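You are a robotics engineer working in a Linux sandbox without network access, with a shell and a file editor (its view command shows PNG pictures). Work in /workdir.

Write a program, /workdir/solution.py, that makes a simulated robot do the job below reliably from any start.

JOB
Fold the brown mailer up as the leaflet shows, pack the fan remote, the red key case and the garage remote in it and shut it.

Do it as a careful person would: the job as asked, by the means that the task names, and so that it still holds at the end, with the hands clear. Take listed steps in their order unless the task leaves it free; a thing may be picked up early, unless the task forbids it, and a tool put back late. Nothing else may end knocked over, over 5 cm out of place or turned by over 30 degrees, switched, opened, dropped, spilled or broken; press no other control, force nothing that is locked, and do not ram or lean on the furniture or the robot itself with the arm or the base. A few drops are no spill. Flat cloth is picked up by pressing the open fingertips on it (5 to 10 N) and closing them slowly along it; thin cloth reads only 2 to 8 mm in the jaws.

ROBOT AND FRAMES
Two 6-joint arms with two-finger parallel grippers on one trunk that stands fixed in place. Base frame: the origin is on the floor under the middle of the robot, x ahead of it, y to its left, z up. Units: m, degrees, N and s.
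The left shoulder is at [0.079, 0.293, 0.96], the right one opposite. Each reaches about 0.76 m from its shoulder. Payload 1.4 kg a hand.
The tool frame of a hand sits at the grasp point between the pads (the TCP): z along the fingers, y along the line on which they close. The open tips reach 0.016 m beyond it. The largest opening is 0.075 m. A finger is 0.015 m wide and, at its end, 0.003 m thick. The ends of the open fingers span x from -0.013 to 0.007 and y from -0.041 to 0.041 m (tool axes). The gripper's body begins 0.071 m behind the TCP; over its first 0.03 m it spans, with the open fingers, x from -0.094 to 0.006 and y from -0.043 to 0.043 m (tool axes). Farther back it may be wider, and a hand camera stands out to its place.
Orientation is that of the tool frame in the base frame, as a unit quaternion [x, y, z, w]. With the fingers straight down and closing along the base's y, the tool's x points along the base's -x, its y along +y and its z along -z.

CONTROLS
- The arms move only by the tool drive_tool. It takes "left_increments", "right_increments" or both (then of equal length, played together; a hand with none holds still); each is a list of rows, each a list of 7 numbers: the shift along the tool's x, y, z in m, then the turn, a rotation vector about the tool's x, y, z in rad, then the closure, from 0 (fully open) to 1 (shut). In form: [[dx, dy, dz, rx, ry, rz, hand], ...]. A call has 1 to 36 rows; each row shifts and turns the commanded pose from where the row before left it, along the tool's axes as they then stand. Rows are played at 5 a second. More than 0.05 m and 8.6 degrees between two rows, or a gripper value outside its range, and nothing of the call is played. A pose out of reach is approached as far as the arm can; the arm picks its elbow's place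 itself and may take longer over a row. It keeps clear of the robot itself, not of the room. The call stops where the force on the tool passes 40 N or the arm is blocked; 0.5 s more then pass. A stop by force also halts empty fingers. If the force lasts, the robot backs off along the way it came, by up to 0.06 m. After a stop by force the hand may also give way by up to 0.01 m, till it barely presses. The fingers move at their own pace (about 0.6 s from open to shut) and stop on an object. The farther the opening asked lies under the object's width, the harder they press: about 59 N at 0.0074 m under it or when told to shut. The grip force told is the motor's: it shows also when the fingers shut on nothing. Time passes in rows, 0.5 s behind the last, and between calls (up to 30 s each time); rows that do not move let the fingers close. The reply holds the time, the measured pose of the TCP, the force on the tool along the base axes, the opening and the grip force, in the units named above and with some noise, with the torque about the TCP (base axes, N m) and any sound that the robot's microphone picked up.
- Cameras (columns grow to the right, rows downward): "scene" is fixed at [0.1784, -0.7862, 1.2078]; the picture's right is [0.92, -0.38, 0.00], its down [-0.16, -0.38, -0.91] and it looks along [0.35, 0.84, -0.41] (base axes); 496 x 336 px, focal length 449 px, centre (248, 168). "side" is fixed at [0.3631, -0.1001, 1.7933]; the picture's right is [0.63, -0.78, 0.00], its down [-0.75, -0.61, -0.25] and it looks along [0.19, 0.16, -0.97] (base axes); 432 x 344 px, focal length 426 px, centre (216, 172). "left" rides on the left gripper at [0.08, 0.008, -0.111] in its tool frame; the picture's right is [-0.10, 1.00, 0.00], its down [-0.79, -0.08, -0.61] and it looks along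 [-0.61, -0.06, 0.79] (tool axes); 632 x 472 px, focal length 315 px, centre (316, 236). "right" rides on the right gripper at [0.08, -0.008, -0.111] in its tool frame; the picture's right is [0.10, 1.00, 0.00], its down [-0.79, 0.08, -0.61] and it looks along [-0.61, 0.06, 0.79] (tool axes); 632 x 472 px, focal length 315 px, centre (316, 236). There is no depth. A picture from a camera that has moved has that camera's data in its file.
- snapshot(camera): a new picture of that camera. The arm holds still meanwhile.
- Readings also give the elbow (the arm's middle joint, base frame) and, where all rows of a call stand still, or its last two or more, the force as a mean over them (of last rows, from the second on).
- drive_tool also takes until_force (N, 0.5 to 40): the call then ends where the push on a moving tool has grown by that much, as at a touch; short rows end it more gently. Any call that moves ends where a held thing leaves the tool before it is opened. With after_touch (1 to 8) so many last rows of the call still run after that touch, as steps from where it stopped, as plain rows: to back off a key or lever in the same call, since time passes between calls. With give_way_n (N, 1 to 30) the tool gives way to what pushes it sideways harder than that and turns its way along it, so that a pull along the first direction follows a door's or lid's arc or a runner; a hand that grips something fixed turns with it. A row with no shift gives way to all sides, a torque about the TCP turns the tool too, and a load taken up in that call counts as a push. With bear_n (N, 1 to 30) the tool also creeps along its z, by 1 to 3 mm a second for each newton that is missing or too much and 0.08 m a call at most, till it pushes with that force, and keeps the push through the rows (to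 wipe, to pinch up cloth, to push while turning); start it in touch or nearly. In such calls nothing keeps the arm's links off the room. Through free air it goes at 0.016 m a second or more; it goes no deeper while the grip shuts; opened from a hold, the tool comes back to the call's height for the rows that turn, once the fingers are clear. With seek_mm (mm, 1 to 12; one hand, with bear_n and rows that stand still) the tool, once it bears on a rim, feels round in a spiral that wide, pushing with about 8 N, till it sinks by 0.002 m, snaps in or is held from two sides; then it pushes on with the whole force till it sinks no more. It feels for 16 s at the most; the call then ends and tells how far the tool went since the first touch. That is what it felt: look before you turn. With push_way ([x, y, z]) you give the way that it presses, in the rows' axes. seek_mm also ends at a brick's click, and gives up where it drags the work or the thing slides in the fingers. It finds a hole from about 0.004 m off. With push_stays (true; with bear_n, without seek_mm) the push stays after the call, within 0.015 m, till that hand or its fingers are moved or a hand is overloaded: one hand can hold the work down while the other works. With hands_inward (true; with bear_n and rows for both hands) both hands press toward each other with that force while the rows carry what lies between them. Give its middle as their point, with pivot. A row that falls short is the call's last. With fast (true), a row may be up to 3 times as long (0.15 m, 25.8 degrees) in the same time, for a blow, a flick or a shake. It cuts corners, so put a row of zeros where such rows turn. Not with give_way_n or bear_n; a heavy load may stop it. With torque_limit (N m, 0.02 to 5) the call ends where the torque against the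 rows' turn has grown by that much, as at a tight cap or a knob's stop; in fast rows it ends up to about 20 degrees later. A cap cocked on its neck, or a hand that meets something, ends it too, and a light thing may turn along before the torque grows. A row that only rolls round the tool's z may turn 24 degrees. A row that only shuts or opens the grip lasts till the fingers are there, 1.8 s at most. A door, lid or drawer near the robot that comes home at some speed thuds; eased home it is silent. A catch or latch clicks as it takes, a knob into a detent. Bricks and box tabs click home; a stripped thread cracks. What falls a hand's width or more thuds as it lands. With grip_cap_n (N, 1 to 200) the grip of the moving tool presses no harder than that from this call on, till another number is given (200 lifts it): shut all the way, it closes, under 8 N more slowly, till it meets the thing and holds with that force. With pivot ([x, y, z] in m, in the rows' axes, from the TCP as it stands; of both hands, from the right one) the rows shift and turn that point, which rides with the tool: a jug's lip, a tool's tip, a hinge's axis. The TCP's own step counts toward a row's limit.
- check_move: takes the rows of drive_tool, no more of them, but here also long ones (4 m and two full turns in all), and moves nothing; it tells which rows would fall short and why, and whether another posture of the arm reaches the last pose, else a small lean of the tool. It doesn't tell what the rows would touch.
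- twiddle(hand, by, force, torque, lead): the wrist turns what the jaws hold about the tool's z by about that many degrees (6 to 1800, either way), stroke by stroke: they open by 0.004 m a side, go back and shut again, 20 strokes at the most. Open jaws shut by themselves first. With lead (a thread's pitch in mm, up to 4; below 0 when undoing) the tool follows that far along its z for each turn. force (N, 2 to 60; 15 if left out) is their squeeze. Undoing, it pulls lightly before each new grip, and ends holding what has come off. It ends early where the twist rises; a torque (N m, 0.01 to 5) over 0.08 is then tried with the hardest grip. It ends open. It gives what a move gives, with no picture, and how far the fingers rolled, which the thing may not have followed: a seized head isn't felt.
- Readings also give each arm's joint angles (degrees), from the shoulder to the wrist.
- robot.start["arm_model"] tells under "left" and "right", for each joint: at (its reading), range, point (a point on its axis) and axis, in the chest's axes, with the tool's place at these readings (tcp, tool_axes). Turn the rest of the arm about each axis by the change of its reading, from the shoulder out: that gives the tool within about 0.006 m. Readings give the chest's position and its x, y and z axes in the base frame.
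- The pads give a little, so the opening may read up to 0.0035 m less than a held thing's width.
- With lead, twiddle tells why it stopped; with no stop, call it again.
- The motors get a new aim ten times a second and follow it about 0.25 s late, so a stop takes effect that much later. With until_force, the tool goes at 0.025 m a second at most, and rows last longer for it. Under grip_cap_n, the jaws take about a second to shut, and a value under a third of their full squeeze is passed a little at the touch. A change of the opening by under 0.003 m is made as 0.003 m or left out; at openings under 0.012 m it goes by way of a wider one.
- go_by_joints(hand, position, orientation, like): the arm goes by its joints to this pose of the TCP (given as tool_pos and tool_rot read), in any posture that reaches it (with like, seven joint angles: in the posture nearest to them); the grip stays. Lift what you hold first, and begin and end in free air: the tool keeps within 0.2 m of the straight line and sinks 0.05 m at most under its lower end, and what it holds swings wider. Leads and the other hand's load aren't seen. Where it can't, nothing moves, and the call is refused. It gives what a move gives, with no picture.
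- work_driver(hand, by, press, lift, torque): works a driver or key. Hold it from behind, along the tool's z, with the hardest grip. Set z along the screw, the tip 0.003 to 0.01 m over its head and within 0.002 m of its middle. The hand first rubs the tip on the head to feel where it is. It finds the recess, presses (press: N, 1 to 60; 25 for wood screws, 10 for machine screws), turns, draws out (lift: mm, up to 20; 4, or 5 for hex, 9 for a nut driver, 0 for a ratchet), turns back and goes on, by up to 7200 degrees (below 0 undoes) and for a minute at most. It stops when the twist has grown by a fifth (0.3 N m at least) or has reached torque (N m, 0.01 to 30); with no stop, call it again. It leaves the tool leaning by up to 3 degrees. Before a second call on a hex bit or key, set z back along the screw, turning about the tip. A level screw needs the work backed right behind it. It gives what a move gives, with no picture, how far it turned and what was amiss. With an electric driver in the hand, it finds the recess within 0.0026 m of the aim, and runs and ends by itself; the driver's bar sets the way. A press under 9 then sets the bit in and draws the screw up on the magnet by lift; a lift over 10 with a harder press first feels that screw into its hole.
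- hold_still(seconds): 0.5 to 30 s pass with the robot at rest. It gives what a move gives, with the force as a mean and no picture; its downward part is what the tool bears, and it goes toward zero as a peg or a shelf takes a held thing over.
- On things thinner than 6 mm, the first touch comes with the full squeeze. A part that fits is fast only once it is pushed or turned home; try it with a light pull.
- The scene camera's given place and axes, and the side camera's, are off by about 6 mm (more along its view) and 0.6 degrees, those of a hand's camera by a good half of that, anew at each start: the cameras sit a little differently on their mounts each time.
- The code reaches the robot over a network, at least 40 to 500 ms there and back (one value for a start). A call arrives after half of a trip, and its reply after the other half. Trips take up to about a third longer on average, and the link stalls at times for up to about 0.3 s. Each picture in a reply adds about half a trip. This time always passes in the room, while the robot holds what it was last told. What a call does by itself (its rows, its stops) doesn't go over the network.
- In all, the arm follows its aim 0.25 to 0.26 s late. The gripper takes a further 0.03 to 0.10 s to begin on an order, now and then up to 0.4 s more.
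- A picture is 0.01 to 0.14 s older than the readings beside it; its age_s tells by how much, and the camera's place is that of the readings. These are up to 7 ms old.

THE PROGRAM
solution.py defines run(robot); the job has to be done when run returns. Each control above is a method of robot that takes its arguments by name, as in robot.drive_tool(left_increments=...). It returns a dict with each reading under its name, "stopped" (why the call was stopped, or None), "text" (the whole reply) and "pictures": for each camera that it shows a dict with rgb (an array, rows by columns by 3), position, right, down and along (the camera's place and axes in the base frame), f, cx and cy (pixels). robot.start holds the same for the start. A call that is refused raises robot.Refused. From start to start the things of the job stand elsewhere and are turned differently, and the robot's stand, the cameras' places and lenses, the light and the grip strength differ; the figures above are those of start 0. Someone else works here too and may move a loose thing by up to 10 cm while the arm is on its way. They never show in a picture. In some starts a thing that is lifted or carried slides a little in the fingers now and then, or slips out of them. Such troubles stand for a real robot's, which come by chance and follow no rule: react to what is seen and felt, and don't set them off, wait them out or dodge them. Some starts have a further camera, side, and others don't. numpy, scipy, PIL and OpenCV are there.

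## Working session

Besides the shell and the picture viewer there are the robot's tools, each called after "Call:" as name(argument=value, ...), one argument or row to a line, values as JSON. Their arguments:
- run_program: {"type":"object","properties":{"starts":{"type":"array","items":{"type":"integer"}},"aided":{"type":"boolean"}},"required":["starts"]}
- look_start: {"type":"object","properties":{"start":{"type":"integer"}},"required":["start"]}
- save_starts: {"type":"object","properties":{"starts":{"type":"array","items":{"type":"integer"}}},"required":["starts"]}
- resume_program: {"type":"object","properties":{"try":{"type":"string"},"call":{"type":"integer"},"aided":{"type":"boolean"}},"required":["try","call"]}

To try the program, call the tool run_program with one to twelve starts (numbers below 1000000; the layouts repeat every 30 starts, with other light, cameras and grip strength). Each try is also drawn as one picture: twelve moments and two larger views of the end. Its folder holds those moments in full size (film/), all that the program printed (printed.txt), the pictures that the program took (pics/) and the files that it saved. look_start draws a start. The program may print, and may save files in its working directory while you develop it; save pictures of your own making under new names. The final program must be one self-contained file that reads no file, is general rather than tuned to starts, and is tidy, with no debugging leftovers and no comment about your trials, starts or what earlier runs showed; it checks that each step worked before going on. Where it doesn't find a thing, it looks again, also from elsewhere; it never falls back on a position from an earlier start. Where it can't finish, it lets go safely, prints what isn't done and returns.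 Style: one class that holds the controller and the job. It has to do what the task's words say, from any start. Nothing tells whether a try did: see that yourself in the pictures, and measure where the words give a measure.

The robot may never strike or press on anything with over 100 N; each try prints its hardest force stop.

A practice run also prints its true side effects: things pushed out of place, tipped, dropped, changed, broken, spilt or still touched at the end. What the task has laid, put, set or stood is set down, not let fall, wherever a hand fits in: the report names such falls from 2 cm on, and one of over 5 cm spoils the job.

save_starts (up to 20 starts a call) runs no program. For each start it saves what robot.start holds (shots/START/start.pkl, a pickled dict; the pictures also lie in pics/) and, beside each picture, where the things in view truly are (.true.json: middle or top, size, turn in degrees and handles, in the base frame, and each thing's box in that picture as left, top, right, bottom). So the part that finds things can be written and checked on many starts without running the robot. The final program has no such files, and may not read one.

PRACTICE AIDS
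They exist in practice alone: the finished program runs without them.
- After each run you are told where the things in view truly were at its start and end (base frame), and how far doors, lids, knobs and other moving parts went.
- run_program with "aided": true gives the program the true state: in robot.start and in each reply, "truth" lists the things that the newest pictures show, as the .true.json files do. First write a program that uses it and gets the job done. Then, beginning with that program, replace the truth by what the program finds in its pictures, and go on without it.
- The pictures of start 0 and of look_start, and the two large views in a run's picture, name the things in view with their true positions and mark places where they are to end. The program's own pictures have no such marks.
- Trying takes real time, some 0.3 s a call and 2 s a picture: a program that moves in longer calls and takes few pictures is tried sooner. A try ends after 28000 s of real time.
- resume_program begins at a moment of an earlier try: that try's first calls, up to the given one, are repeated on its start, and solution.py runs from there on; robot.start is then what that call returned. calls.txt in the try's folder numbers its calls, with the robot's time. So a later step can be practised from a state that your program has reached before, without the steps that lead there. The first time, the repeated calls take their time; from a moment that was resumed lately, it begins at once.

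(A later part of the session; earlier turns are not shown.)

```bash
cd /workdir && sed -n 1,330p job.py | cat -n
```

```text
     1	from prep import *
     2	
     3	CARRIAGE = np.array([5.0, 0.0, -62.0])
     4	ROLL = ('outer', 'top', 'inner')
     5	EARS = ('front ear', 'back ear')
     6	# Ways to pinch a flat panel, tried in turn: the hand's tilt, its push (N), the jaws' bite and their squeeze (N).
     7	PINCHES = [(-2.5, 20, 3.5, 11), (-2.5, 22, 1, 9), (-2.5, 21, 1, 6), (-4, 20, 3.5, 11), (-1, 23, 1, 9), (-2.5, 22, 1, 7)]
     8	
     9	
    10	class Job(Prep):
    11	    def __init__(self, robot):
    12	        super().__init__(robot)
    13	        self.taken_from, self.packed, self.filled = {}, [], np.zeros(FLOOR.shape[:2], bool)
    14	        self.tries, self.attempt, self.outcomes = Counter(), 0, []
    15	        self.brace_angle, self.seated = 93.5, set()
    16	
    17	    # ---- holding the mailer ---------------------------------------------------------------------
    18	
    19	    def hold_floor(self, side, x=0.0, y=25.0, hand=facing(0, 30), press=20.0, width=50.0):
    20	        self.travel({side: self.at((x, side * y, 130), hand, width)}, grip_cap_n=200)
    21	        self.confirm()
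    22	        self.move({side: self.at((x, side * y, 15), hand, width)})
    23	        self.move({side: [self.at((x, side * y, 1), hand, width), self.at((x, side * y, 2), hand, width, -press * UP)]}, step=6)
    24	
    25	    def withdraw(self, side, by=90.0):
    26	        self.move({side: [raised(self.aim[side], 0), raised(self.aim[side], by)]})
    27	
    28	    def hold_wall(self, side):
    29	        def aim(height, width, press=0.0):
    30	            return self.at((-4, side * 89.7, height), facing(0, 51), width, -press * UP, point=TIP)
    31	
    32	        self.travel({side: [self.at((-30, side * 170, 130), facing(0, 45), 40, point=TIP), aim(100, 40)]}, grip_cap_n=200)
    33	        self.confirm()
    34	        self.move({side: aim(46, 40)}, step=12)
    35	        self.settle(side)
    36	        self.grip([side], 22, 6, 16, 'the side wall')
    37	        self.move({side: aim(46, 0, 8)})
    38	
    39	    def let_go(self, side):
    40	        aim = raised(self.aim[side], 0)
    41	        self.move({side: [aim] + [aim._replace(width=34)] * 3 + [raised(aim._replace(width=34), 65)]}, step=12)
    42	        self.travel({side: self.at((-30, side * 200, 130), facing(0, 45), 40, point=TIP)})
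    43	
    44	    def shift(self):
    45	        """Take the mailer by its front wall and slide it back to its site."""
    46	        def aim(box, side, width):
    47	            angle = self.angles['front']
    48	            tip = apply(folded({'front': angle})['front'], (-98, side * 26, CARD / 2))
    49	            return aim_in(box, tip, ry(angle - 90) @ facing(-90 * side, 27), width, point=TIP)
    50	
    51	        side = next((side for side in (RIGHT, LEFT) if self.within_reach(side, [aim(self.box, side, 30)])), RIGHT)
    52	        start, end = aim(self.box, side, 30), aim(self.site, side, 0)
    53	        self.travel({side: [raised(backed(start, 45), 50), backed(start, 45)]}, grip_cap_n=200)
    54	        self.confirm()
    55	        self.move({side: start}, step=10)
    56	        self.settle(side)
    57	        self.grip([side], 25, 1, 8, 'the front wall')
    58	        self.move({side: end}, step=8, swing=3)
    59	        self.settle(side)
    60	        self.move({side: [end._replace(width=30)] * 3 + [backed(end._replace(width=30), 50)]}, step=12)
    61	        self.box = self.site
    62	
    63	    # ---- folding --------------------------------------------------------------------------------
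    64	
    65	    def pinch_up(self, side, hand, crease, outward, length, angle, end, ahead=18):
    66	        """Take a panel between its crease and its edge and tip it up about the crease."""
    67	        crease, outward = np.array([*crease, 0.0]), np.array([*outward, 0.0])
    68	        axis, finger = np.cross(outward, UP), -np.sign(hand[:, 1] @ outward)
    69	        tilt, press, bite, squeeze = PINCHES[self.attempt % len(PINCHES)]
    70	        tilt = max(tilt, angle - ahead)
    71	        span = length * np.cos(np.radians(angle - tilt))
    72	        wide, snug = OPEN if tilt < 0 else span + 11, span - bite
    73	
    74	        def inner(inside, height, tilt, width, force=0.0):
    75	            return self.at(crease - inside * outward + height * UP, turn(axis, tilt) @ hand, width, -force * UP, finger)
    76	
    77	        def landed(width, height, force=0.0):
    78	            aim = inner(8 - (wide - width) / 2 if tilt < 0 else 5, height + 2, tilt, width, force)
    79	            return aim._replace(point=aim.point - [0, finger * 14 * (tilt < 0), 0])
    80	
    81	        self.travel({side: [raised(backed(landed(wide, 7), 30), 55), backed(landed(wide, 7), 30)]}, grip_cap_n=200)
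    82	        self.confirm()
    83	        self.move({side: landed(wide, 7)}, step=12)
    84	        self.settle(side)
    85	        self.move({side: [landed(wide, -1), landed(wide, 0.5, press)]}, step=4)
    86	        self.move({side: [landed(width, 0.5, press) for width in (*np.linspace(wide, snug, 4)[1:], snug, snug)]})
    87	        self.move({side: [landed(snug, 0.5, press)._replace(width=span - 18)] * 4}, grip_cap_n=squeeze)
    88	        width = self.read_width(side)
    89	        inside = (crease - self.where(side, inner(0, 0, tilt, width).point)) @ outward
    90	        self.move({side: [inner(inside, 2, t, width, press)._replace(width=span - 18) for t in (tilt, end)]}, swing=3)
    91	        self.wait(3)
    92	        self.peek(f'pinch w {width:.1f} inside {inside:.1f} -> {self.read_width(side):.1f}')
    93	        rest, opened = max(tilt, 0.65 * (end - 12)), min(OPEN, width + 12)
    94	        self.move({side: inner(inside, 2, rest, width, press / 2)._replace(width=span - 18)}, swing=3)
    95	        self.move({side: [inner(inside, 2, rest, width, 4)._replace(width=opened)] * 3}, grip_cap_n=200)
    96	        self.move({side: inner(inside, 2, rest, width)._replace(width=opened)})
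    97	
    98	    def back_off(self, side):
    99	        self.move({side: [backed(self.aim[side], 35), raised(backed(self.aim[side], 35), 35)]})
   100	
   101	    def lift_back(self):
   102	        """Tip the back wall up by its right ear; the blank is held down while the fingers leave its slits."""
   103	        angle, self.outcomes = self.angles['back'], [{'back': 18}]
   104	        self.pinch_up(RIGHT, facing(90), (59, -115), (1, 0), 60, angle, np.clip(angle + 36, 28, 52), ahead=6)
   105	        self.look(*self.outcomes)
   106	        self.hold_floor(LEFT, 25, 55, facing(-90, 35), 14, 40)
   107	        self.move({RIGHT: moved(self.aim[RIGHT], self.box[:3, :3] @ (0, -60, 8))}, step=12)
   108	        self.back_off(RIGHT)
   109	        self.withdraw(LEFT)
   110	
   111	    def raise_back(self):
   112	        """Slip the lower finger under the wing and the lid, and swing them up with it."""
   113	        def aim(angle, force=0.0):
   114	            along, tilt, dip, width = (np.interp(angle, [24, 60, 100], values)
   115	                                       for values in ((178, 156, 138), (105, 85, 68), (15, 10, 2), (72, 50, 30)))
   116	            pose, hand = folded({'back': angle})['lid'], ry(98 - angle) @ facing(90, tilt) @ rx(dip)
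   117	            return self.at(apply(pose, (along, -64, -1.5)), hand, width, force * pose[:3, 2], -1)
   118	
   119	        def under(out):
   120	            hand = ry(78) @ facing(90, 105) @ rx(15)
   121	            return self.at((186 - out / 4, -out, 16), hand, 72, finger=-1)
   122	
   123	        start, self.outcomes = self.angles['back'], [{'back': 58}]
   124	        self.travel({RIGHT: raised(under(170), 90)})
   125	        self.hold_floor(LEFT, -38, 50, facing(-45, 42), 16, 40)
   126	        self.move({RIGHT: under(170)})
   127	        self.settle(RIGHT)
   128	        self.move({RIGHT: [under(85)] + [aim(angle, angle / 32) for angle in np.linspace(start, 118, 14)]}, step=14)
   129	        self.wait(7)
   130	        self.peek('back')
   131	        self.move({RIGHT: [aim(angle, max(0, angle - 65) / 16) for angle in np.linspace(110, 50, 7)] + [backed(aim(48), 100)]})
   132	        self.withdraw(RIGHT, 60)
   133	        self.withdraw(LEFT)
   134	
   135	    def lift_front(self):
   136	        angle, self.outcomes = self.angles['front'], [{'front': 18}]
   137	        tilt, end = (0, 30) if angle < 5 else (25, 40)
   138	        self.pinch_up(RIGHT, facing(90, tilt), (-59, -50), (-1, 0), 63, angle, end)
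   139	        self.back_off(RIGHT)
   140	
   141	    def raise_front(self):
   142	        """Hook a finger under the front wall's edge and, once the wall has passed it, push on its outer face."""
   143	        def aim(angle, force=0.0):
   144	            hand, pose = ry(-np.interp(angle, [70, 110], [20, 0])) @ facing(90, 30), folded({'front': angle})['front']
   145	            normal, way = pose[:3, 2], hand @ UP
   146	            way = way - max(0.0, way @ normal) * (normal - pose[:3, 0])
   147	            tip = apply(pose, (-122, -66, CARD / 2)) - CARD * normal + 13 * way / np.linalg.norm(way)
   148	            return self.at(tip, hand, OPEN, force * normal, 1)
   149	
   150	        first, self.outcomes = self.angles['front'], [{'front': 62}]
   151	        start = aim(first)._replace(pose=frame(position=self.box[:3, :3] @ (-15, 0, 0)) @ aim(first).pose)
   152	        self.travel({RIGHT: raised(start, 60)})
   153	        self.hold_floor(LEFT, 10, 35, facing(-90, 35))
   154	        self.move({RIGHT: start})
   155	        self.move({RIGHT: [aim(angle, angle / 20) for angle in np.linspace(first, 114, 16)]}, step=12)
   156	        self.wait(6)
   157	        self.peek('front')
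   158	        self.move({RIGHT: [aim(angle, max(0, angle - 70) / 8) for angle in np.linspace(114, 50, 8)]}, step=12)
   159	        self.withdraw(RIGHT)
   160	        self.withdraw(LEFT)
   161	
   162	    def fold_ears(self, side):
   163	        """Push the ears of one side round with the shut fingers."""
   164	        hand, ears = facing(-90 * side, 52), [(ear, side) for ear in EARS if self.angles[ear, side] < 80]
   165	        self.outcomes = [dict.fromkeys(ears, 86), dict.fromkeys(ears, 40)]
   166	        self.travel({side: self.at((-30, side * 220, 130), facing(-60 * side, 40))})
   167	        self.hold_floor(-side)
   168	        for ear in ears:
   169	            wall = PANELS[ear][0]
   170	            way, end = (1, 159 + 2 * side) if wall == 'back' else (-1, 157 + 6 * side)
   171	
   172	            def aim(angle, force=0.0):
   173	                pose = folded({wall: self.angles[wall], ear: angle})[ear]
   174	                return self.at(apply(pose, (way * 87, side * 128, -4)), hand, 0, force * pose[:3, 2], point=TIP)
   175	
   176	            start = self.at((way * 112, side * 128, 26), hand, point=TIP)
   177	            self.move({side: [raised(backed(start, 60), 50), backed(start, 60), start]})
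   178	            self.move({side: [aim(angle, angle / 60) for angle in np.linspace(0, end, 11)]}, step=12)
   179	            self.wait(5)
   180	            self.peek('ear')
   181	            self.move({side: [aim(130, 1.2), aim(105, 0.4), aim(80), backed(aim(80), 60)]})
   182	        self.withdraw(-side, 120)
   183	
   184	    def lift_side(self, side):
   185	        angle, self.outcomes = sum(self.angles[name, side] for name in ROLL), [{('inner', side): 18}]
   186	        self.pinch_up(side, facing(0, 23), (-12, side * 163.2), (0, side), 60, angle, 41)
   187	        self.back_off(side)
   188	
   189	    def raise_side(self, side):
   190	        """Get under a side's lifted edge with the shut fingers and swing the side up."""
   191	        hand, (outer, top, inner) = rx(-48 * side) @ facing(0, 20), (self.angles[name, side] for name in ROLL)
   192	
   193	        def aim(angle, push=0.0, off=0.0):
   194	            pose = folded({('outer', side): angle, ('top', side): top, ('inner', side): inner + 6 + angle / 9})['inner', side]
   195	            tip = apply(pose, (0, side * np.interp(angle, [45, 90], [205, 192]), -1.5 - off))
   196	            return self.at(np.maximum(tip, (-99, -300, 10)), hand, 0, push * pose[:3, 2], -side)
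   197	
   198	        self.outcomes = [{('outer', side): 54, ('inner', side): inner + 3}]
   199	        start, under = (self.at((0, side * out, 10), hand, finger=-side) for out in (238, 213))
   200	        self.travel({side: raised(start, 100)})
   201	        self.hold_floor(-side)
   202	        self.move({side: start})
   203	        self.settle(side)
   204	        self.move({side: [under] + [aim(angle, min(1.6, angle / 20)) for angle in np.linspace(outer + 4, 101, 13)]}, step=9)
   205	        self.wait(5)
   206	        self.peek('side')
   207	        self.move({side: [aim(80, 0.8), aim(65), aim(48), aim(45, 0, 15), backed(aim(45, 0, 15), 30)]})
   208	        self.withdraw(-side, 120)
   209	
   210	    def brace(self):
   211	        """Stand the front and back walls upright and leave the left hand holding both by their left ears.
   212	
   213	        It grips the back ear and lays its fingers down on the front ear, while the right hand holds the front wall.
   214	        """
   215	        def wall(angle, width=0.0, press=0.0):
   216	            tip = apply(folded({'front': angle})['front'], (-95, -42, CARD / 2))
   217	            return self.at(tip, ry(angle - 90) @ facing(90, 27), width, -press * UP, point=TIP)
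   218	
   219	        def ear(angle, bend, width=0.0, press=0.0):
   220	            name = 'back ear', LEFT
   221	            move = folded({'back': angle, name: bend})[name] @ inverse(folded({'back': upright, name: 90})[name])
   222	            aim = self.at(apply(move, (31, 90, 31)), move[:3, :3] @ facing(0, 55), width, -press * UP, point=TIP)
   223	            return aim._replace(point=np.array([5.0, 0.0, -28.0]))
   224	
   225	        front, back, bend, upright = self.angles['front'], self.angles['back'], self.angles['back ear', LEFT], self.brace_angle
   226	        starts = {LEFT: ear(back, bend, 30), RIGHT: wall(front, 30)}
   227	        self.travel({side: [raised(backed(aim, 45), 50), backed(aim, 45)] for side, aim in starts.items()}, grip_cap_n=200)
   228	        self.confirm()
   229	        self.move(starts, step=10)
   230	        for side in SIDES:
   231	            self.settle(side)
   232	        self.grip(SIDES, 25, 1, 6, 'the front wall or the back ear')
   233	        shares, askew = np.linspace(0, 1, 8), 85.5 if self.attempt % 3 == 2 else 88.5
   234	        self.move({RIGHT: [wall(front + t * (88 - front), 0, 4 + 6 * t) for t in shares]}, step=6, swing=4)
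   235	        self.move({LEFT: [ear(back + t * (upright - 2 - back), bend + t * (askew - bend), 0, 2 * t) for t in shares]}, step=6, swing=4)
   236	        self.move({LEFT: ear(upright - 1, askew, 0, 16)})
   237	        self.move({RIGHT: [wall(88)] + [moved(wall(88, 30), (0, -out, up)) for out, up in ((0, 0), (0, 0), (22, 20), (60, 48), (110, 100))]})
   238	        self.travel({RIGHT: self.at((20, -215, 190), facing(85, 30), OPEN, point=TIP)})
   239	        self.angles['back ear', LEFT] = askew
   240	        self.look({'front': 88, 'back': 88}, {'front': 60, 'back': 88})
   241	        front, back = self.angles['front'], self.angles['back'] + self.angles['lid'] / 2
   242	        self.brace_angle = np.clip(upright + (np.clip(0.4 * (88 - back), -2.5, 2.5) if front > 75 else -2.5), 88, 100)
   243	        if front < 82 - self.attempt or abs(back - 87.7) > 3.7 + self.attempt / 2:
   244	            self.unbrace()
   245	            raise RuntimeError('the front and back walls do not stand upright')
   246	
   247	    def unbrace(self):
   248	        opened = raised(self.aim[LEFT], 1)._replace(width=24)
   249	        self.move({LEFT: [raised(self.aim[LEFT], 0)] + [opened] * 4 + [raised(backed(opened, 20), 15), raised(backed(opened, 40), 70)]}, step=12)
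   250	
   251	    def roll(self, side):
   252	        """Roll an inner wall over its ears with one finger, while the other holds the outer wall up."""
   253	        def aim(outer, top, inner, share=1.0, off=0.0):
   254	            pose, total = folded(dict(zip([(name, side) for name in ROLL], (outer, top, inner))))['inner', side], outer + top + inner
   255	            tip = apply(pose, (27, side * np.interp(total, [120, 255], [191, 210]), -1.5 - off))
   256	            lean = np.interp(total, [120, 150, 180, 210, 240, 260], [55, 50, 32, 16, 4, -3])
   257	            width = (94.7 - side * tip[1]) / np.cos(np.radians(lean)) + np.interp(total, [120, 170], [30, 0])
   258	            force = share * np.array([0, -2 * side, -np.interp(total, [90, 140], [0, 3])])
   259	            return self.at(tip, rx(-lean * side) @ facing(0, 44), np.interp(total, [95, 125], [34, width]), force, -side)
   260	
   261	        def cupped(outer, push=0.0, off=0.0):
   262	            pose = folded({('outer', side): outer})['outer', side]
   263	            return self.at(apply(pose, (27, side * 143, -1.5 - off)), rx(-min(55, 115 - outer) * side) @ facing(0, 44),
   264	                           OPEN, push * pose[:3, 2], side)
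   265	
   266	        outer, top, inner = (self.angles[name, side] for name in ROLL)
   267	        if top + inner < 85:
   268	            outside, way = aim(outer, top, inner, 0, 14), [aim(angle, top, inner + 5, 0.6) for angle in np.linspace(outer, 90, 5)]
   269	        else:
   270	            outside, way = cupped(outer, 0, 10), [cupped(angle, angle / 30) for angle in np.linspace(outer, 90, 6)]
   271	        self.move({side: [raised(backed(outside, 55), 10), outside]}, grip_cap_n=15)
   272	        self.move({side: way}, step=12)
   273	        self.move({side: [aim(90, *bends) for bends in np.linspace((top + 5, inner + 8), (85, 82), 18)]}, step=8, swing=5)
   274	
   275	    def latch(self, side):
   276	        """Squeeze a rolled wall upright, hold it so without clamping it and press its tabs into their slots with the jaws' root."""
   277	        def astride(height, width, press=0.0, lean=0.0):
   278	            return self.at((-29, side * (89 + lean / 3), height), rx(-lean * side) @ facing(0, 45), width,
   279	                           (0, -side * press / 7, -press), point=CARRIAGE)
   280	
   281	        clicks, away = self.clicks, [astride(76, OPEN), backed(astride(102, OPEN, lean=10), 40), backed(astride(142, OPEN, lean=25), 60)]
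   282	        for gap in (9.9, 11.0, 9.4):
   283	            self.move({side: [astride(72, self.read_width(side) + 4, 3, -6)] * 2}, swing=4)
   284	            self.move({side: [astride(72, 0, 6, -8)] * 8}, grip_cap_n=45)
   285	            self.peek(f'squeezed {self.hands(side)}')
   286	            if not 7 < self.read_width(side) < 20:
   287	                break
   288	            self.move({side: [astride(72, 0, 2, -2), astride(72, 15, 2, -2), astride(69, 15, 3)]}, swing=5)
   289	            self.move({side: [astride(69, gap, 3)] * 4})
   290	            most = 35
   291	            for press, width in ((16, gap), (23, gap), (30, gap), (35, gap), (30, 14), (30, 0), (30, 14), (35, 10.3)):
   292	                press = min(press, most)
   293	                self.move({side: [astride(67, self.aim[side].width, press)] + [astride(67, width, press)] * 6})
   294	                self.peek(f'press {press} {self.hands(side)}')
   295	                if self.clicks > clicks:
   296	                    break
   297	                if np.linalg.norm(self.reading[HAND[side] + '_force']) > 31:
   298	                    most = press
   299	            if self.clicks > clicks:
   300	                self.move({side: [astride(66, 18, min(press, 28), 4)] * 8})
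   301	                break
   302	        self.move({side: [astride(72, self.read_width(side))] + away[:1] * 3 + away})
   303	
   304	    def roll_side(self, side):
   305	        self.outcomes = self.rolled(side)
   306	        self.seated.discard(side)
   307	        if side == RIGHT:
   308	            self.brace()
   309	        self.travel({side: self.at((-20, side * 210, 170), rx(-40 * side) @ facing(0, 35), 50)})
   310	        if side == LEFT:
   311	            self.hold_wall(RIGHT)
   312	        self.roll(side)
   313	        self.latch(side)
   314	        if side == RIGHT:
   315	            self.unbrace()
   316	        else:
   317	            self.let_go(RIGHT)
   318	
   319	    def seat_wall(self, side):
   320	        """Lay the shut fingers across a standing side wall and press its tabs fully home."""
   321	        def aim(height, press=0.0):
   322	            return self.at((-27, side * 86, height), facing(-90 * side, 66), 0, -press * UP, point=(5, 0, -6))
   323	
   324	        self.outcomes = self.rolled(side)
   325	        self.travel({side: [backed(aim(110), 60), aim(90)]}, grip_cap_n=200)
   326	        self.confirm()
   327	        self.move({side: [aim(66)] + [aim(66, min(30, 26 + 2 * self.attempt))] * 12}, step=6)
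   328	        self.peek(f'seated {self.hands(side)}')
   329	        self.move({side: [aim(66), aim(90), backed(aim(110), 60)]})
   330	        self.seated.add(side)
```

```bash
cd /workdir && cat -n job.py | sed -n 331,600p; cat rig.py dev_whole.py
```

```text
   331	
   332	    def rolled(self, side):
   333	        """How a side may be after it was rolled: home, nearly so, or sprung open."""
   334	        home = dict.fromkeys(self.held_by(side), 90)
   335	        return [home, {**home, 'front': 83, 'back': 83}, {('outer', side): 54, ('top', side): 40, ('inner', side): 72}]
   336	
   337	    @staticmethod
   338	    def held_by(side):
   339	        """The creases that a side's tabs hold square."""
   340	        return ['front', 'back'] + [(name, side) for name in ROLL + EARS]
   341	
   342	    # ---- packing --------------------------------------------------------------------------------
   343	
   344	    def slot(self, side, name):
   345	        """Where across the mailer a thing goes, clear of the wings, and how high: beside those that are in, or else on them."""
   346	        taken = FLOOR[0, self.filled.mean(0) > 0.3, 1]
   347	        for y in side * np.array([49, -49, 0, 3, -3]):
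   348	            if np.abs(taken - y).min(initial=99) >= THINGS[name][1] / 2:
   349	                return y, CARD
   350	        return 0, CARD + 17
   351	
   352	    def pack(self, name):
   353	        """Carry a thing low to the mailer and set it down inside, clear of where the flap will come."""
   354	        grip = next((grip for grip in self.grips(name, PACKING_TILTS) if grip[0] * apply(inverse(self.box), grip[1][:3, 3])[1] > 0), None)
   355	        if grip is None:
   356	            return self.put_aside(name)
   357	        side, pose, hand = grip
   358	        self.pick(name, side, pose, hand)
   359	        x, y, _ = self.where(side)
   360	        way = [frame(position=(-5, side * 190, height)) for height in (26, 84)]
   361	        if x > 0 and side * y < 190:
   362	            way.insert(0, frame(self.box[:3, :3].T @ pose[:3, :3], (x, side * 190, 26)))
   363	        self.carry(side, [self.way_to(self.box @ stop, hand, 0)[2] for stop in way])
   364	        y, z = self.slot(side, name)
   365	        lean = np.clip(y / 5, -10, 10)
   366	        middle, back = (self.at((x, y - 3.5 * side, z + 5 + abs(lean) / 3), rx(lean) @ hand) for x in (1, 9))
   367	        self.carry(side, [raised(middle, 84 - z)])
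   368	        self.settle(side)
   369	        self.carry(side, [raised(middle, 30)], 12)
   370	        self.set_down(side, back)
   371	        self.things[name] = self.box @ frame(position=(9, y, z))
   372	
   373	    def inside(self, pose):
   374	        x, y, _ = apply(inverse(self.box), pose[:3, 3])
   375	        return bool(abs(x) < 45 and abs(y) < 75)
   376	
   377	    def check_packed(self, name):
   378	        """See whether the mailer's contents have grown and, if not, where on the table the thing is."""
   379	        with suppress(RuntimeError):
   380	            self.travel({RIGHT: self.at((-40, -5, 150), facing(0, 5), OPEN)})
   381	        before, self.filled = self.filled, contents(self.view(HAND[RIGHT]), self.box)
   382	        self.tell(f'inbox {name} {self.filled.sum()} ' + ''.join('.#'[int(v)] for v in self.filled.mean(0)[::4] > 0.3), name)
   383	        self.park()
   384	        if self.filled.sum() < before.sum() + 1300:
   385	            with suppress(*[RuntimeError] * self.inside(self.things[name])):
   386	                self.locate(name)
   387	            if not self.inside(self.things[name]):
   388	                return
   389	        self.packed.append(name)
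   390	
   391	    # ---- shutting -------------------------------------------------------------------------------
   392	
   393	    def bend_flap(self):
   394	        """Grip the tuck flap and bend it as far as the wrist goes."""
   395	        def aim(angle, width=0.0):
   396	            move = folded({'back': 90, 'lid': lid - angle / 6, 'flap': angle})['flap'] @ inverse(folded({'back': 90})['flap'])
   397	            return self.at(apply(move, (59, -40, 207)), move[:3, :3] @ facing(90, 40), width, point=TIP)
   398	
   399	        lid, first = self.angles['lid'], self.angles['flap']
   400	        self.travel({RIGHT: backed(aim(first, 50), 70)})
   401	        self.move({RIGHT: aim(first, 50)}, step=12)
   402	        self.settle(RIGHT)
   403	        self.grip([RIGHT], 25, 1, 6, 'the flap')
   404	        self.move({RIGHT: [aim(angle) for angle in np.linspace(first, 90, 12)]}, swing=5)
   405	        self.wait(6)
   406	        self.peek(f'bent {self.hands(RIGHT)}')
   407	        if self.read_width(RIGHT) < 1:
   408	            raise RuntimeError('the flap slipped out of the fingers')
   409	        self.move({RIGHT: [aim(70), aim(54), aim(54, 30), aim(54, 30), backed(aim(54, 30), 60), raised(backed(aim(54, 30), 70), 30)]}, swing=5)
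   410	        self.angles['flap'] = 48.0
   411	
   412	    def crease_flap(self):
   413	        """Pinch the bent flap toward the lid, well past square, since it springs back."""
   414	        def aim(angle, force=0.0, off=0.0):
   415	            pose = folded({'back': 90, 'flap': angle})['flap']
   416	            tip = apply(pose, (272.5, -25, -1.5 - off))
   417	            width = min(OPEN, 60 - tip[0] + np.interp(angle, [70, 110], [20, 0]))
   418	            return self.at(tip, facing(90, 35), width, force * pose[:3, 2], 1)
   419	
   420	        self.outcomes = [{'flap': 87}, {'flap': 45}]
   421	        self.hold_wall(LEFT)
   422	        self.travel({RIGHT: self.at((10, -170, 240), facing(90, 35), OPEN)}, grip_cap_n=200)
   423	        if self.angles['flap'] < 35:
   424	            self.bend_flap()
   425	        first = self.angles['flap']
   426	        self.travel({RIGHT: raised(aim(first, 0, 12), 30)}, grip_cap_n=20)
   427	        self.move({RIGHT: aim(first, 0, 12)})
   428	        self.move({RIGHT: [aim(angle, 4) for angle in np.linspace(first, 143, 10)]}, step=6)
   429	        self.wait(6)
   430	        self.peek(f'flap {self.read_width(RIGHT):.1f}')
   431	        self.move({RIGHT: [aim(115, 1.5), aim(95), aim(85, 0, 8), raised(aim(85, 0, 8), 50)]})
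   432	        self.travel({RIGHT: self.at((0, -200, 230), facing(90, 35), OPEN)})
   433	        self.let_go(LEFT)
   434	
   435	    def bend_wing(self, side):
   436	        """Grip a wing and turn it square, which spares the lid the push that a finger would give it."""
   437	        def aim(angle, width=0.0):
   438	            move = folded({'back': 90, 'lid': lid, ('wing', side): angle})['wing', side] @ inverse(folded({'back': 90})['lid'])
   439	            return self.at(apply(move, (59, side * 103, 125)), move[:3, :3] @ facing(-90 * side, 58), width, point=TIP)
   440	
   441	        lid, first = self.angles['lid'], self.angles['wing', side]
   442	        self.move({side: [backed(aim(first, 50), 70), aim(first, 50)]}, step=15)
   443	        self.settle(side)
   444	        self.grip([side], 25, 1, 6, 'the wing')
   445	        self.move({side: [aim(angle) for angle in np.linspace(first, 103, 14)]}, swing=5)
   446	        self.wait(5)
   447	        self.peek(f'bent {self.hands(side)}')
   448	        self.move({side: [aim(80), aim(58), aim(58, 36), aim(58, 36), backed(aim(58, 36), 60)]}, swing=5)
   449	        self.angles['wing', side] = 52.0
   450	
   451	    def crease_wing(self, side):
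   452	        """Sweep a bent wing round with one finger and pinch it toward the lid."""
   453	        def aim(angle, force=0.0, off=0.0):
   454	            pose = folded({'back': 90, name: angle})[name]
   455	            tip = apply(pose, (179, side * np.interp(angle, [60, 120], [122, 116]), -2.5 - off))
   456	            width = min(60, 60 - tip[0] + np.interp(angle, [60, 110], [30, 0]))
   457	            return self.at(tip, facing(-90 * side, np.interp(angle, [0, 100], [56, 69])), width, force * pose[:3, 2], -side)
   458	
   459	        name, self.outcomes = ('wing', side), [{('wing', side): 89}, {('wing', side): 50}]
   460	        self.hold_wall(-side)
   461	        self.travel({side: self.at((10, side * 220, 200), facing(-90 * side, 50), 50)}, grip_cap_n=200)
   462	        if self.angles[name] < 45:
   463	            self.bend_wing(side)
   464	        first = self.angles[name]
   465	        self.move({side: [backed(aim(first, 0, 20), 40), aim(first, 0, 20)]}, grip_cap_n=20)
   466	        self.move({side: [aim(angle, 2) for angle in np.linspace(first, 154, 12)]}, step=8)
   467	        self.wait(6)
   468	        self.peek(f'wing {self.read_width(side):.1f}')
   469	        self.move({side: [aim(125, 1), aim(105), aim(85, 0, 8), backed(aim(85, 0, 8), 70)]})
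   470	        self.let_go(-side)
   471	
   472	    def shut_lid(self):
   473	        """Steer the lid down with the flap pinched to it till the flap is in, then press it home."""
   474	        def inward(lid):
   475	            return folded({'back': 90, 'lid': lid})['lid'][:3, 2]
   476	
   477	        def steer(lid, push=0.0, flap=121.0, off=0.0, loose=0.0):
   478	            poses, pitch = folded({'back': 90, 'lid': lid, 'flap': flap}), ry(-0.55 * lid)
   479	            tip = apply(poses['flap'], (264.5, -10, -1.5 - off))
   480	            width = (apply(poses['lid'], (200, 0, 0)) - tip) @ inward(lid) / (pitch[:, 0] @ inward(lid)) - 1.5
   481	            force = push * inward(lid) - (not off) * poses['lid'][:3, 0]
   482	            return self.at(tip, pitch @ facing(90, 35), width + loose, force, 1)
   483	
   484	        def press(lid, force):
   485	            pose = folded({'back': 90, 'lid': lid})['lid']
   486	            return self.at(apply(pose, (216, -10, 0)), facing(90, 35), 50, force * inward(lid), -1)
   487	
   488	        self.outcomes = [{'lid': 89, 'flap': 90}, {'lid': 70, 'flap': 103}, {'lid': 54, 'flap': 75}]
   489	        push, lid = 0.0, self.angles['lid']
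   490	        tucked = lid > 62 and lid + self.angles['flap'] > 160
   491	        start = raised(press(lid, 0), 10) if tucked else steer(lid, 0, self.angles['flap'], 12, 16)
   492	        self.travel({RIGHT: [self.at((10, -170, 240), facing(90, 35), 50), raised(start, 40)]}, grip_cap_n=20)
   493	        self.confirm()
   494	        self.move({RIGHT: start})
   495	        if not tucked:
   496	            self.move({RIGHT: steer(lid)}, step=5)
   497	            for goal in [goal for goal in (12, 24, 36, 48, 58, 66, 72, 72) if goal > lid]:
   498	                self.move({RIGHT: [steer(angle, push + (angle - lid) / 30) for angle in np.linspace(lid, goal, 4)[1:]]}, step=7)
   499	                push, lid = push + (goal - lid) / 30 + 0.8 * self.lag(RIGHT, inward(goal))[1], goal
   500	                self.peek(f'lid {goal} push {push:.1f} w {self.read_width(RIGHT):.1f}', goal > 50)
   501	            self.move({RIGHT: press(73, push)}, step=7)
   502	        self.move({RIGHT: [press(angle, push + 1) for angle in (80, 85, 90)] + [press(90, min(20, 12 + 4 * self.attempt))] * 3}, step=5)
   503	        self.wait(6)
   504	        self.peek(f'pressed {self.hands(RIGHT)}')
   505	        self.withdraw(RIGHT)
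   506	
   507	    # ---- the job --------------------------------------------------------------------------------
   508	
   509	    def next_step(self):
   510	        """The first step that is not done yet, with its arguments; None when all are."""
   511	        angles = self.angles
   512	        if angles['lid'] > 30 and self.tries['shut_lid',]:
   513	            return ('shut_lid',) if angles['lid'] < 84 else None
   514	        flat, formed = angles['back'] < 8 and not self.tries['lift_back',], ('outer', LEFT) in self.locked
   515	        if angles['front'] > 36:
   516	            self.site = frame(position=np.maximum(self.site[:3, 3], (410, -99, 0)))
   517	        distance, turned = offset_between(self.site, self.box)
   518	        astray = distance > (8 if flat else 28) or abs(turned) > (2.5 if flat else 7) or abs(self.box[0, 3] - self.site[0, 3]) > 17
   519	        if astray or not formed:
   520	            for name in self.in_the_way():
   521	                return 'put_aside', name
   522	        if astray:
   523	            return ('drag',) if angles['front'] < 36 else ('shift',)
   524	        for wall in ('back', 'front'):
   525	            if angles[wall] < 36:
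   526	                return (('lift_' if angles[wall] < (17 if wall == 'back' else 14) else 'raise_') + wall,)
   527	        for side in SIDES:
   528	            if min(angles[ear, side] for ear in EARS) < 78 and angles['outer', side] < 30:
   529	                return 'fold_ears', side
   530	        lying = [side for side in (RIGHT, LEFT) if angles['outer', side] < 33]
   531	        for side in lying:
   532	            if sum(angles[name, side] for name in ROLL) < 10:
   533	                return 'lift_side', side
   534	        if lying:
   535	            return 'raise_side', lying[0]
   536	        for side in (RIGHT, LEFT):
   537	            if ('outer', side) not in self.locked or side not in self.seated:
   538	                return 'seat_wall' if angles['outer', side] > 80 else 'roll_side', side
   539	        for name in THINGS:
   540	            if name not in self.packed:
   541	                return 'pack', name
   542	        for side in SIDES:
   543	            if angles['wing', side] < 80:
   544	                return 'crease_wing', side
   545	        if angles['flap'] < 78:
   546	            return ('crease_flap',)
   547	        return ('shut_lid',)
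   548	
   549	    def take_step(self, step, *arguments):
   550	        """Do a step, clear the view and see what came of it."""
   551	        before, clicks, self.outcomes = dict(self.angles), self.clicks, []
   552	        try:
   553	            getattr(self, step)(*arguments)
   554	        except RuntimeError as trouble:
   555	            print(f'{step}: {trouble}')
   556	            self.retreat()
   557	        self.park()
   558	        self.angles = before
   559	        self.review(*self.outcomes, {name: before[name] for outcome in self.outcomes for name in outcome})
   560	        self.park()
   561	        firm = self.clicks > clicks or step == 'seat_wall' and self.attempt > 1
   562	        if step in ('roll_side', 'seat_wall') and firm and self.angles['outer', arguments[0]] > 80:
   563	            self.locked.update(self.held_by(*arguments))
   564	            self.angles.update(dict.fromkeys(self.locked, 90.0))
   565	        if step == 'put_aside':
   566	            self.locate(*arguments)
   567	        if step == 'pack':
   568	            self.check_packed(*arguments)
   569	
   570	    def work(self):
   571	        while step := self.next_step():
   572	            self.attempt = self.tries[step]
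   573	            self.tries[step] += 1
   574	            if self.attempt == {'drag': 24, 'shift': 24, 'shut_lid': 5}.get(step[0], 12):
   575	                raise RuntimeError(f'{step[0]} did not succeed')
   576	            self.take_step(*step)
   577	
   578	    def perform(self):
   579	        try:
   580	            self.survey()
   581	            self.site = self.choose_site()
   582	            self.work()
   583	            print(f'The mailer is folded, packed and shut, after {self.tries.total()} steps.')
   584	        except RuntimeError as trouble:
   585	            self.retreat()
   586	            self.park()
   587	            left = ['folding the mailer'] * (('outer', LEFT) not in self.locked)
   588	            left += [f'packing the {name}' for name in THINGS if name not in self.packed] + ['shutting the lid']
   589	            print(f'Stopped, since {trouble}. Not done: {", ".join(left)}.')
"development harness v3: the real perception runs; truth (aided) is only printed"
import pickle,json,glob,os,sys,time,traceback
from bench import NAMES,short,showang,spheres,hand_points,panel_gap,Fake
from job import *
np.set_printoptions(precision=1,suppress=True,linewidth=170)
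class Link:
    def __init__(s,robot,n=0):
        s.r=robot;s.n=n;s.start=robot.start;s.Refused=getattr(robot,'Refused',RuntimeError);s.log=[];s.truth={t['name']:t for t in robot.start.get('truth') or []};s.tag='';s.t=0;s.fresh={}
    def __getattr__(s,k):
        f=getattr(s.r,k)
        def g(**a):
            s.n+=1;r=f(**a);s.t=r.get('t',s.t)
            if k=='snapshot':
                tr={t['name']:t for t in r.get('truth') or []};s.truth.update(tr);s.fresh.update(tr);c=a['camera']
                s.log.append(dict(tag=s.tag,cam=c,pic={k:v for k,v in r['pictures'][c].items() if k!='rgb'},truth=r.get('truth'),call=s.n))
            elif k=='drive_tool': s.fresh={}
            if r.get('stopped'): print('  STOP',s.n,r['stopped'][:130])
            for l in r.get('text','').split('\n'):
                if 'sound' in l or 'heard' in l or 'out of reach' in l: print('  !',s.n,l[:170])
            return r
        return g
class Rig:
    hush=False;peeks=1;until=None;dry=False;gauge=None;worst={};quiet=()
    def true_of(s,name):
        t=s.robot.truth.get('brown mailer' if name=='mailer' else name)
        return t and frame(rz(t['yaw']+90),[1000*t['centre'][0],1000*t['centre'][1],TABLE])
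    def tell(s,text,name=None):
        if text.split()[0] in s.quiet: return
        if name and not s.dry and s.true_of(name) is not None:
            if s.gauge is None: s.gauge=s.box@inverse(s.true_of('mailer'))
            T=s.gauge@s.true_of(name);P=s.box if name=='mailer' else s.things[name];a=heading_of(inverse(T)@P)
            text+=f' | err {P[:2,3]-T[:2,3]} {(a+90)%180-90:.1f}'
        print(f'  {s.robot.n}',text)
    def view(s,camera,picture=None):
        if s.dry: return None
        v=super().view(camera,picture)
        if picture is None: s.robot.log[-1]['pose']=v.pose
        return v
    def look(s,*guesses,**kw):
        if s.dry:
            if guesses: s.angles.update(guesses[0])
            return 999
        before=dict(box=s.box,angles=dict(s.angles),locked=set(s.locked),guesses=guesses);first=len(s.robot.log);q=super().look(*guesses,**kw)
        s.robot.log[-1]['look']=dict(before,first=first,after=(s.box,dict(s.angles)),gauge=s.gauge)
        a={NAMES[k[13:]]:t['now'] for k,t in s.robot.fresh.items() if 'now' in t and k[13:] in NAMES};named={k for g in guesses for k in g}
        txt=' '.join(f"{'*'*(k in named)}{short(k)}{a[k]:.0f}"+(f'({s.angles[k]-a[k]:+.0f})' if abs(s.angles[k]-a[k])>3 else '') for k in PANELS if k in a and (k in named or abs(s.angles[k]-a[k])>5 or (abs(a[k])>3 and k not in s.locked)))
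        txt+=''.join(f' ~{short(k)}{s.angles[k]:.0f}' for k in PANELS if k in named and k not in a)
        if not s.hush or offset_between(before['box'],s.box)[0]>3.5: s.tell('?'*s.hush+f'[{first}] t{s.robot.t:.0f} q{q:.0f} {s.box[:2,3].round()} {heading_of(s.box):.0f} {txt if a else showang(s.angles)}','mailer')
        return q
    def peek(s,text,look=True):
        if s.dry or not look or not s.peeks: return s.tell('. '+text)
        first=len(s.robot.log)
        for c in (s.fixed[-s.peeks:] if isinstance(s.peeks,int) else s.peeks): s.robot.snapshot(camera=c)
        a={NAMES[k[13:]]:t['now'] for k,t in s.robot.fresh.items() if 'now' in t and k[13:] in NAMES};T=s.true_of('mailer')
        d='' if T is None or s.gauge is None else f"d{(inverse(s.box)@s.gauge@T)[:2,3].round()} {heading_of(inverse(s.box)@s.gauge@T):.0f} tilt {s.robot.truth['brown mailer']['tilt']}"
        s.tell(f". [{first}] {text}: {showang({k:v for k,v in a.items() if abs(v-s.angles[k])>4 and k not in s.always})} {' '.join(f'{short(k)}{a[k]:.1f}' for k in s.always if k in a)} {d}")
    fine=0;always=();fines={}
    def move(s,paths,step=25.0,swing=6.5,**kw):
        if not s.fine or len(paths)>1 or (s.fine<0 and not any(isinstance(p,list) and len(p)>8 for p in paths.values())): return super().move(paths,step,swing,**kw)
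        (h,aims),=paths.items();aims=aims if isinstance(aims,list) else [aims];same=all(a is aims[0] for a in aims);n=len(aims) if same else 1 if len(aims)<6 else abs(s.fine)
        for i in range(0,len(aims),n):
            super().move({h:aims[i:i+n]},step,swing,**kw);s.peek(s.hands(h))
    def hands(s,h):
        R=s.box[:3,:3].T;e=lambda h:(R@(apply(s.true_pose(h),TIP)-apply(s.aim[h].pose,TIP))).round()
        return f"{HAND[h][0]} tip{s.where(h,TIP).round()} e{e(h)} r{np.degrees(R@rotvec(s.true_pose(h)[:3,:3]@s.aim[h].pose[:3,:3].T)).round()} F{(R@s.reading[HAND[h]+'_force']).round()} w{s.read_width(h):.1f} g{s.reading[HAND[h]+'_grasp_force']:.0f} other{e(-h)}".replace('. ',' ').replace('.]',']').replace('  ',' ')
    def confirm(s):
        s.hush=True
        try: super().confirm()
        finally: s.hush=False
    def take_step(s,*step):
        s.mark(f"{sum(s.tries.values()):02d}",step);s.fine=s.fines.get(step[0],0);super().take_step(*step)
        if s.until and s.until(s,step): raise SystemExit
    def latch(s,*a):
        super().latch(*a);s.clicks+=bool(s.dry)
    def check_packed(s,name):
        s.packed.append(name) if s.dry else super().check_packed(name)
    def locate(s,name):
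        if not s.dry: super().locate(name)
    def find(s,name,views,pose,*a):
        return (pose,99) if s.dry else super().find(name,views,pose,*a)
    def views_of(s,p): return [] if s.dry else super().views_of(p)
    def mark(s,tag,step=''):
        print('==',tag,*step,'call',s.robot.n,'t',s.robot.t,f'real {time.time()-s.began:.0f}');s.robot.tag=tag
        if not s.dry: pickle.dump(dict({k:v for k,v in s.__dict__.items() if k not in('robot','began','quiet','until','peeks','fine','fines','always')},reading={k:v for k,v in s.reading.items() if k!='pictures'},calls=s.robot.n),open(f'mark_{tag}.pkl','wb'))
    def low(s,key,v,what):
        if key not in s.worst or v<s.worst[key][0]: s.worst={**s.worst,key:(v,what)}
    def note_miss(s,h,q,miss,lean):
        if lean: s.low('STOOD',-lean,HAND[h])
        if miss>2: s.low('UNREACH',-miss,(HAND[h],np.degrees(q).round()))
        lim=s.chain[h]['range'];m=np.degrees(np.minimum(q-lim[:,0],lim[:,1]-q))
        if m.min()<-1: s.low('LIMIT',m.min(),(HAND[h],int(m.argmin())))
    def note_step(s,goals):
        s.goals={**getattr(s,'goals',s.joints),**goals}
        S={h:spheres(s,h,s.goals[h],s.aim[h].width) for h in SIDES};(p,r,n),(p2,r2,n2)=S[1],S[-1]
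        D=np.linalg.norm(p[:,None]-p2,axis=2)-r[:,None]-r2;i,j=np.unravel_index(D.argmin(),D.shape)
        if D.min()<12: s.low('HANDS',D.min(),(n[i],n2[j]))
        for h,(p,r,n) in S.items():
            d=np.linalg.norm(np.maximum(np.abs(p-[-40,0,827.5])-[200,433,27.5],0),axis=1)-r
            if d.min()<12: s.low('PLATFORM',d.min(),(HAND[h],n[d.argmin()]))
            if s.dry:
                P,N=hand_points(h,s.aim[h].width);P=apply(inverse(s.box)@s.aim[h].pose,P);z=np.where([k[0]=='f' for k in N],99,P[:,2])
                if z.min()<10: s.low('TABLE',z.min(),(HAND[h],N[z.argmin()]))
                if s.dry=='touch':
                    for k,d in panel_gap(P,s.angles).items():
                        if d.min()<3: s.low(f'touch {HAND[h][0]} '+('floor' if k=='floor' else short(k)),d.min(),N[d.argmin()])
    def drive(s,rows,**kw):
        if s.worst: print('  WARN',s.robot.n+1,'; '.join(f'{k} {v[0]:.0f} {v[1]}' for k,v in s.worst.items()));s.worst={}
        return super().drive(rows,**kw)
    def save(s):
        if not s.dry: pickle.dump(s.robot.log,open('log.pkl','wb'))
def make(Job,robot,resume=None,dry=False):
    B=type('B',(Rig,Job),{})
    if resume:
        run,tag=resume;st=pickle.load(open(glob.glob(f'/workdir/runs/{run}*/mark_{tag}.pkl')[0],'rb'));b=B.__new__(B);n=st.pop('calls');b.__dict__.update(st);b.robot=Link(robot,n)
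        if dry: robot.T={h:b.command[h].copy() for h in SIDES}
    else: b=B(Link(robot))
    b.dry=dry;b.began=time.time()
    if dry: b.grip=lambda sides,*a:b.move({h:b.aim[h]._replace(width=0) for h in sides});b.settle=lambda *a,**k:None;b.true_pose=lambda h,j=None:b.aim[h].pose;b.read_width=lambda h:{'pick':41,'carry':41,'set_down':41,'hold_wall':10,'brace':2.5,'retreat':24,'pinch_up':58,'latch':13,'squeeze':13}.get(sys._getframe(1).f_code.co_name,2.5)
    return b
def trial(robot,job,resume=None,**settings):
    "runs job(d) with all prints going to trace.txt"
    out=sys.stdout;sys.stdout=open('trace.txt','w',buffering=1);d=make(Job,robot,resume);d.quiet=('sight','grip');d.__dict__.update(settings);end='ok'
    try: job(d)
    except SystemExit: end='until'
    except Exception as e: traceback.print_exc(limit=-1 if isinstance(e,RuntimeError) else -5,file=sys.stdout);end=repr(e)
    finally: d.mark('end');d.save();sys.stdout=out
    print(end,' '.join(f"{k[0]}{''.join(str(a)[:3] for a in k[1:])}:{v}" for k,v in d.tries.items() if v>1),'| last',list(d.tries)[-1:])
def whole(d):
    d.survey();d.site=d.choose_site();d.tell('box','mailer')
    for n in THINGS: d.tell(n,n)
    d.work()
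import sys; sys.path.insert(0,'/workdir')
from rig import *
def run(robot): trial(robot,whole,peeks=1,until=lambda d,step:d.tries[step]>=(8 if step[0][:4] in('lift','drag','shif') else 6))
```

```bash
cd /workdir && mkdir -p old/c16a && cp core.py see.py prep.py job.py build.py rig.py old/c16a/ && cat t_dry2.py && grep -n "class Fake" -A28 bench.py | cut -c1-220; cat t_sv.py | cut -c1-220; cat ends.py | cut -c1-220
```

```text
from rig import *
import io,contextlib
def dry_job(x0=385,y0=-15,yaw=0,mode=True,things=None):
    d=make(Job,Fake(3),dry=mode);d.site=d.box=frame(rz(yaw),(x0,y0,TABLE));d.site=d.box.copy();d.bare=(GRID[...,0]>250)&(GRID[...,0]<720)&(np.abs(GRID[...,1])<440)
    d.things=things or {'red key case':frame(rz(20),(480,-300,TABLE)),'fan remote':frame(rz(-37),(500,250,TABLE)),'garage remote':frame(rz(0),(420,350,TABLE))}
    d.in_the_way=lambda:[]
    d.park();return d
if __name__=='__main__':
    d=dry_job(*eval(sys.argv[1]));d.quiet=('.',);d.work()
115:class Fake:
116-    "offline stand-in: goes exactly where it is told"
117-    def __init__(s,start=3):
118-        s.start=pickle.load(open(f'/workdir/shots/{start}/start.pkl','rb'));s.r=dict(s.start,stopped=None,text='')
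119-        s.T={h:frame(Rotation.from_quat(s.r[HAND[h]+'_tool_rot']).as_matrix(),1000*np.array(s.r[HAND[h]+'_tool_pos'])) for h in SIDES}
120-    def drive_tool(s,**k):
121-        for h,n in HAND.items():
122-            for row in k.get(n+'_increments',[]):
123-                assert np.linalg.norm(row[:3])<0.05 and np.linalg.norm(row[3:6])<np.radians(8.6),row
124-                s.T[h]=s.T[h]@frame(spin(row[3:6]),1000*np.array(row[:3]));s.r[n+'_grip_width']=0.075*(1-row[6]) if k.get('grip_cap_n',200)>100 else s.r[n+'_grip_width']
125-            s.r[n+'_tool_pos']=s.T[h][:3,3]/1000;s.r[n+'_tool_rot']=Rotation.from_matrix(s.T[h][:3,:3]).as_quat()
126-        return dict(s.r)
127-    def hold_still(s,**k): return dict(s.r)
128-def make(Job,robot,start=3,resume=None,dry=False):
129-    class B(Bench,Job):
130-        def __init__(s): pass
131-        def base_init(s,r): Job.__init__(s,r)
132-    b=B();b.dry=dry
133-    b.begin(robot,start,resume)
134-    if dry: b.settle=lambda *a,**k:None;b.true_pose=lambda h,j=None:b.aim[h].pose
135-    if dry and not resume: b.box=frame(position=(400,0,TABLE))
136-    return b
137-def go(d,paths,**k):
138-    if not d.move(paths,**k): raise Unfinished('stop')
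"offline: survey's map + seek on logged pictures; hover scores"
from t_hover import *
from mont import mont
from multiprocessing import Pool
def one(a):
    run,noside=a;b=state(run,'01');old=dict(b.things);L=load(run);idx=[i for i,e in enumerate(L) if e['tag']=='' and not(noside and e['cam']=='side')]
    if noside: b.fixed=['scene'];b.lens.pop('side')
    nf=len(b.fixed);view=b.view;get=lambda i:view(L[i]['cam'],L[i]['pic']);rest=idx[nf+22:];log=[]
    class R: start=dict(pictures={L[i]['cam']:L[i]['pic'] for i in idx[:nf]})
    def v(c,p=None):
        if p: return view(c,p)
        if not rest: raise RuntimeError('more')
        return get(rest.pop(0))
    b.robot=R;b.view=v;b.go_to_look=lambda *a:None;b.calibrate=lambda:[get(i) for i in idx[nf:nf+22]];b.tell=lambda t,*a:log.append(t.split()[-1])
    try: b.survey()
    except RuntimeError as e: log.append(str(e))
    site=b.choose_site()
    print(run,log,[round(offset_between(old[n],b.things[n])[0]) for n in THINGS],site[0,3],b.site[0,3])
    return np.ascontiguousarray(np.dstack([b.bare*160+b.open_table*90,b.bare*160+b.open_table*90,b.table*120]).astype(np.uint8)[::-1,::-1])
if __name__=='__main__':
    R=[f[5:].replace('start','') for f in sorted(glob.glob(f'runs/{sys.argv[1]}_start*'))];mont(Pool(2).map(one,[(r,int(sys.argv[2])) for r in R]),4,'v/a.png',1,R)
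"ends.py run : last look into the box and last overview, per start"
import sys,glob,json,cv2,numpy as np
from mont import mont
ims=[];lab=[]
for d in sorted(glob.glob(f'runs/{sys.argv[1]}_start*')):
    J=sorted(glob.glob(d+'/pics/*_right.json'),key=lambda f:int(f.split('/')[-1].split('_')[0]))
    inb=[f for f in J if (lambda p:abs(p['position'][1]+0.015)<0.07 and p['position'][2]>0.97 and abs(p['along'][1])<0.25 and 0.2<p['position'][0]<0.34)(json.load(open(f)))]
    rd=lambda f:cv2.imread(f[:-4]+'png')[::-1,::-1,::-1]
    g=lambda im:(255*(im/255.)**0.7).astype(np.uint8)
    a=rd(inb[-1])[205:385,190:430] if inb else np.zeros((180,240,3),np.uint8)
    S=sorted(glob.glob(d+'/pics/*_side.png'),key=lambda f:int(f.split('/')[-1].split('_')[0]))
    b=cv2.resize(cv2.imread(S[-1])[150:270,135:275,::-1],(210,180),interpolation=cv2.INTER_CUBIC) if S else cv2.resize(rd(J[-1])[170:,140:490],(210,180))
    ims.append(g(np.hstack([a,b])));lab.append(d.split('start')[1]+('' if S else ' no side'))
mont(ims,3,'v/a.png',1,lab)
```

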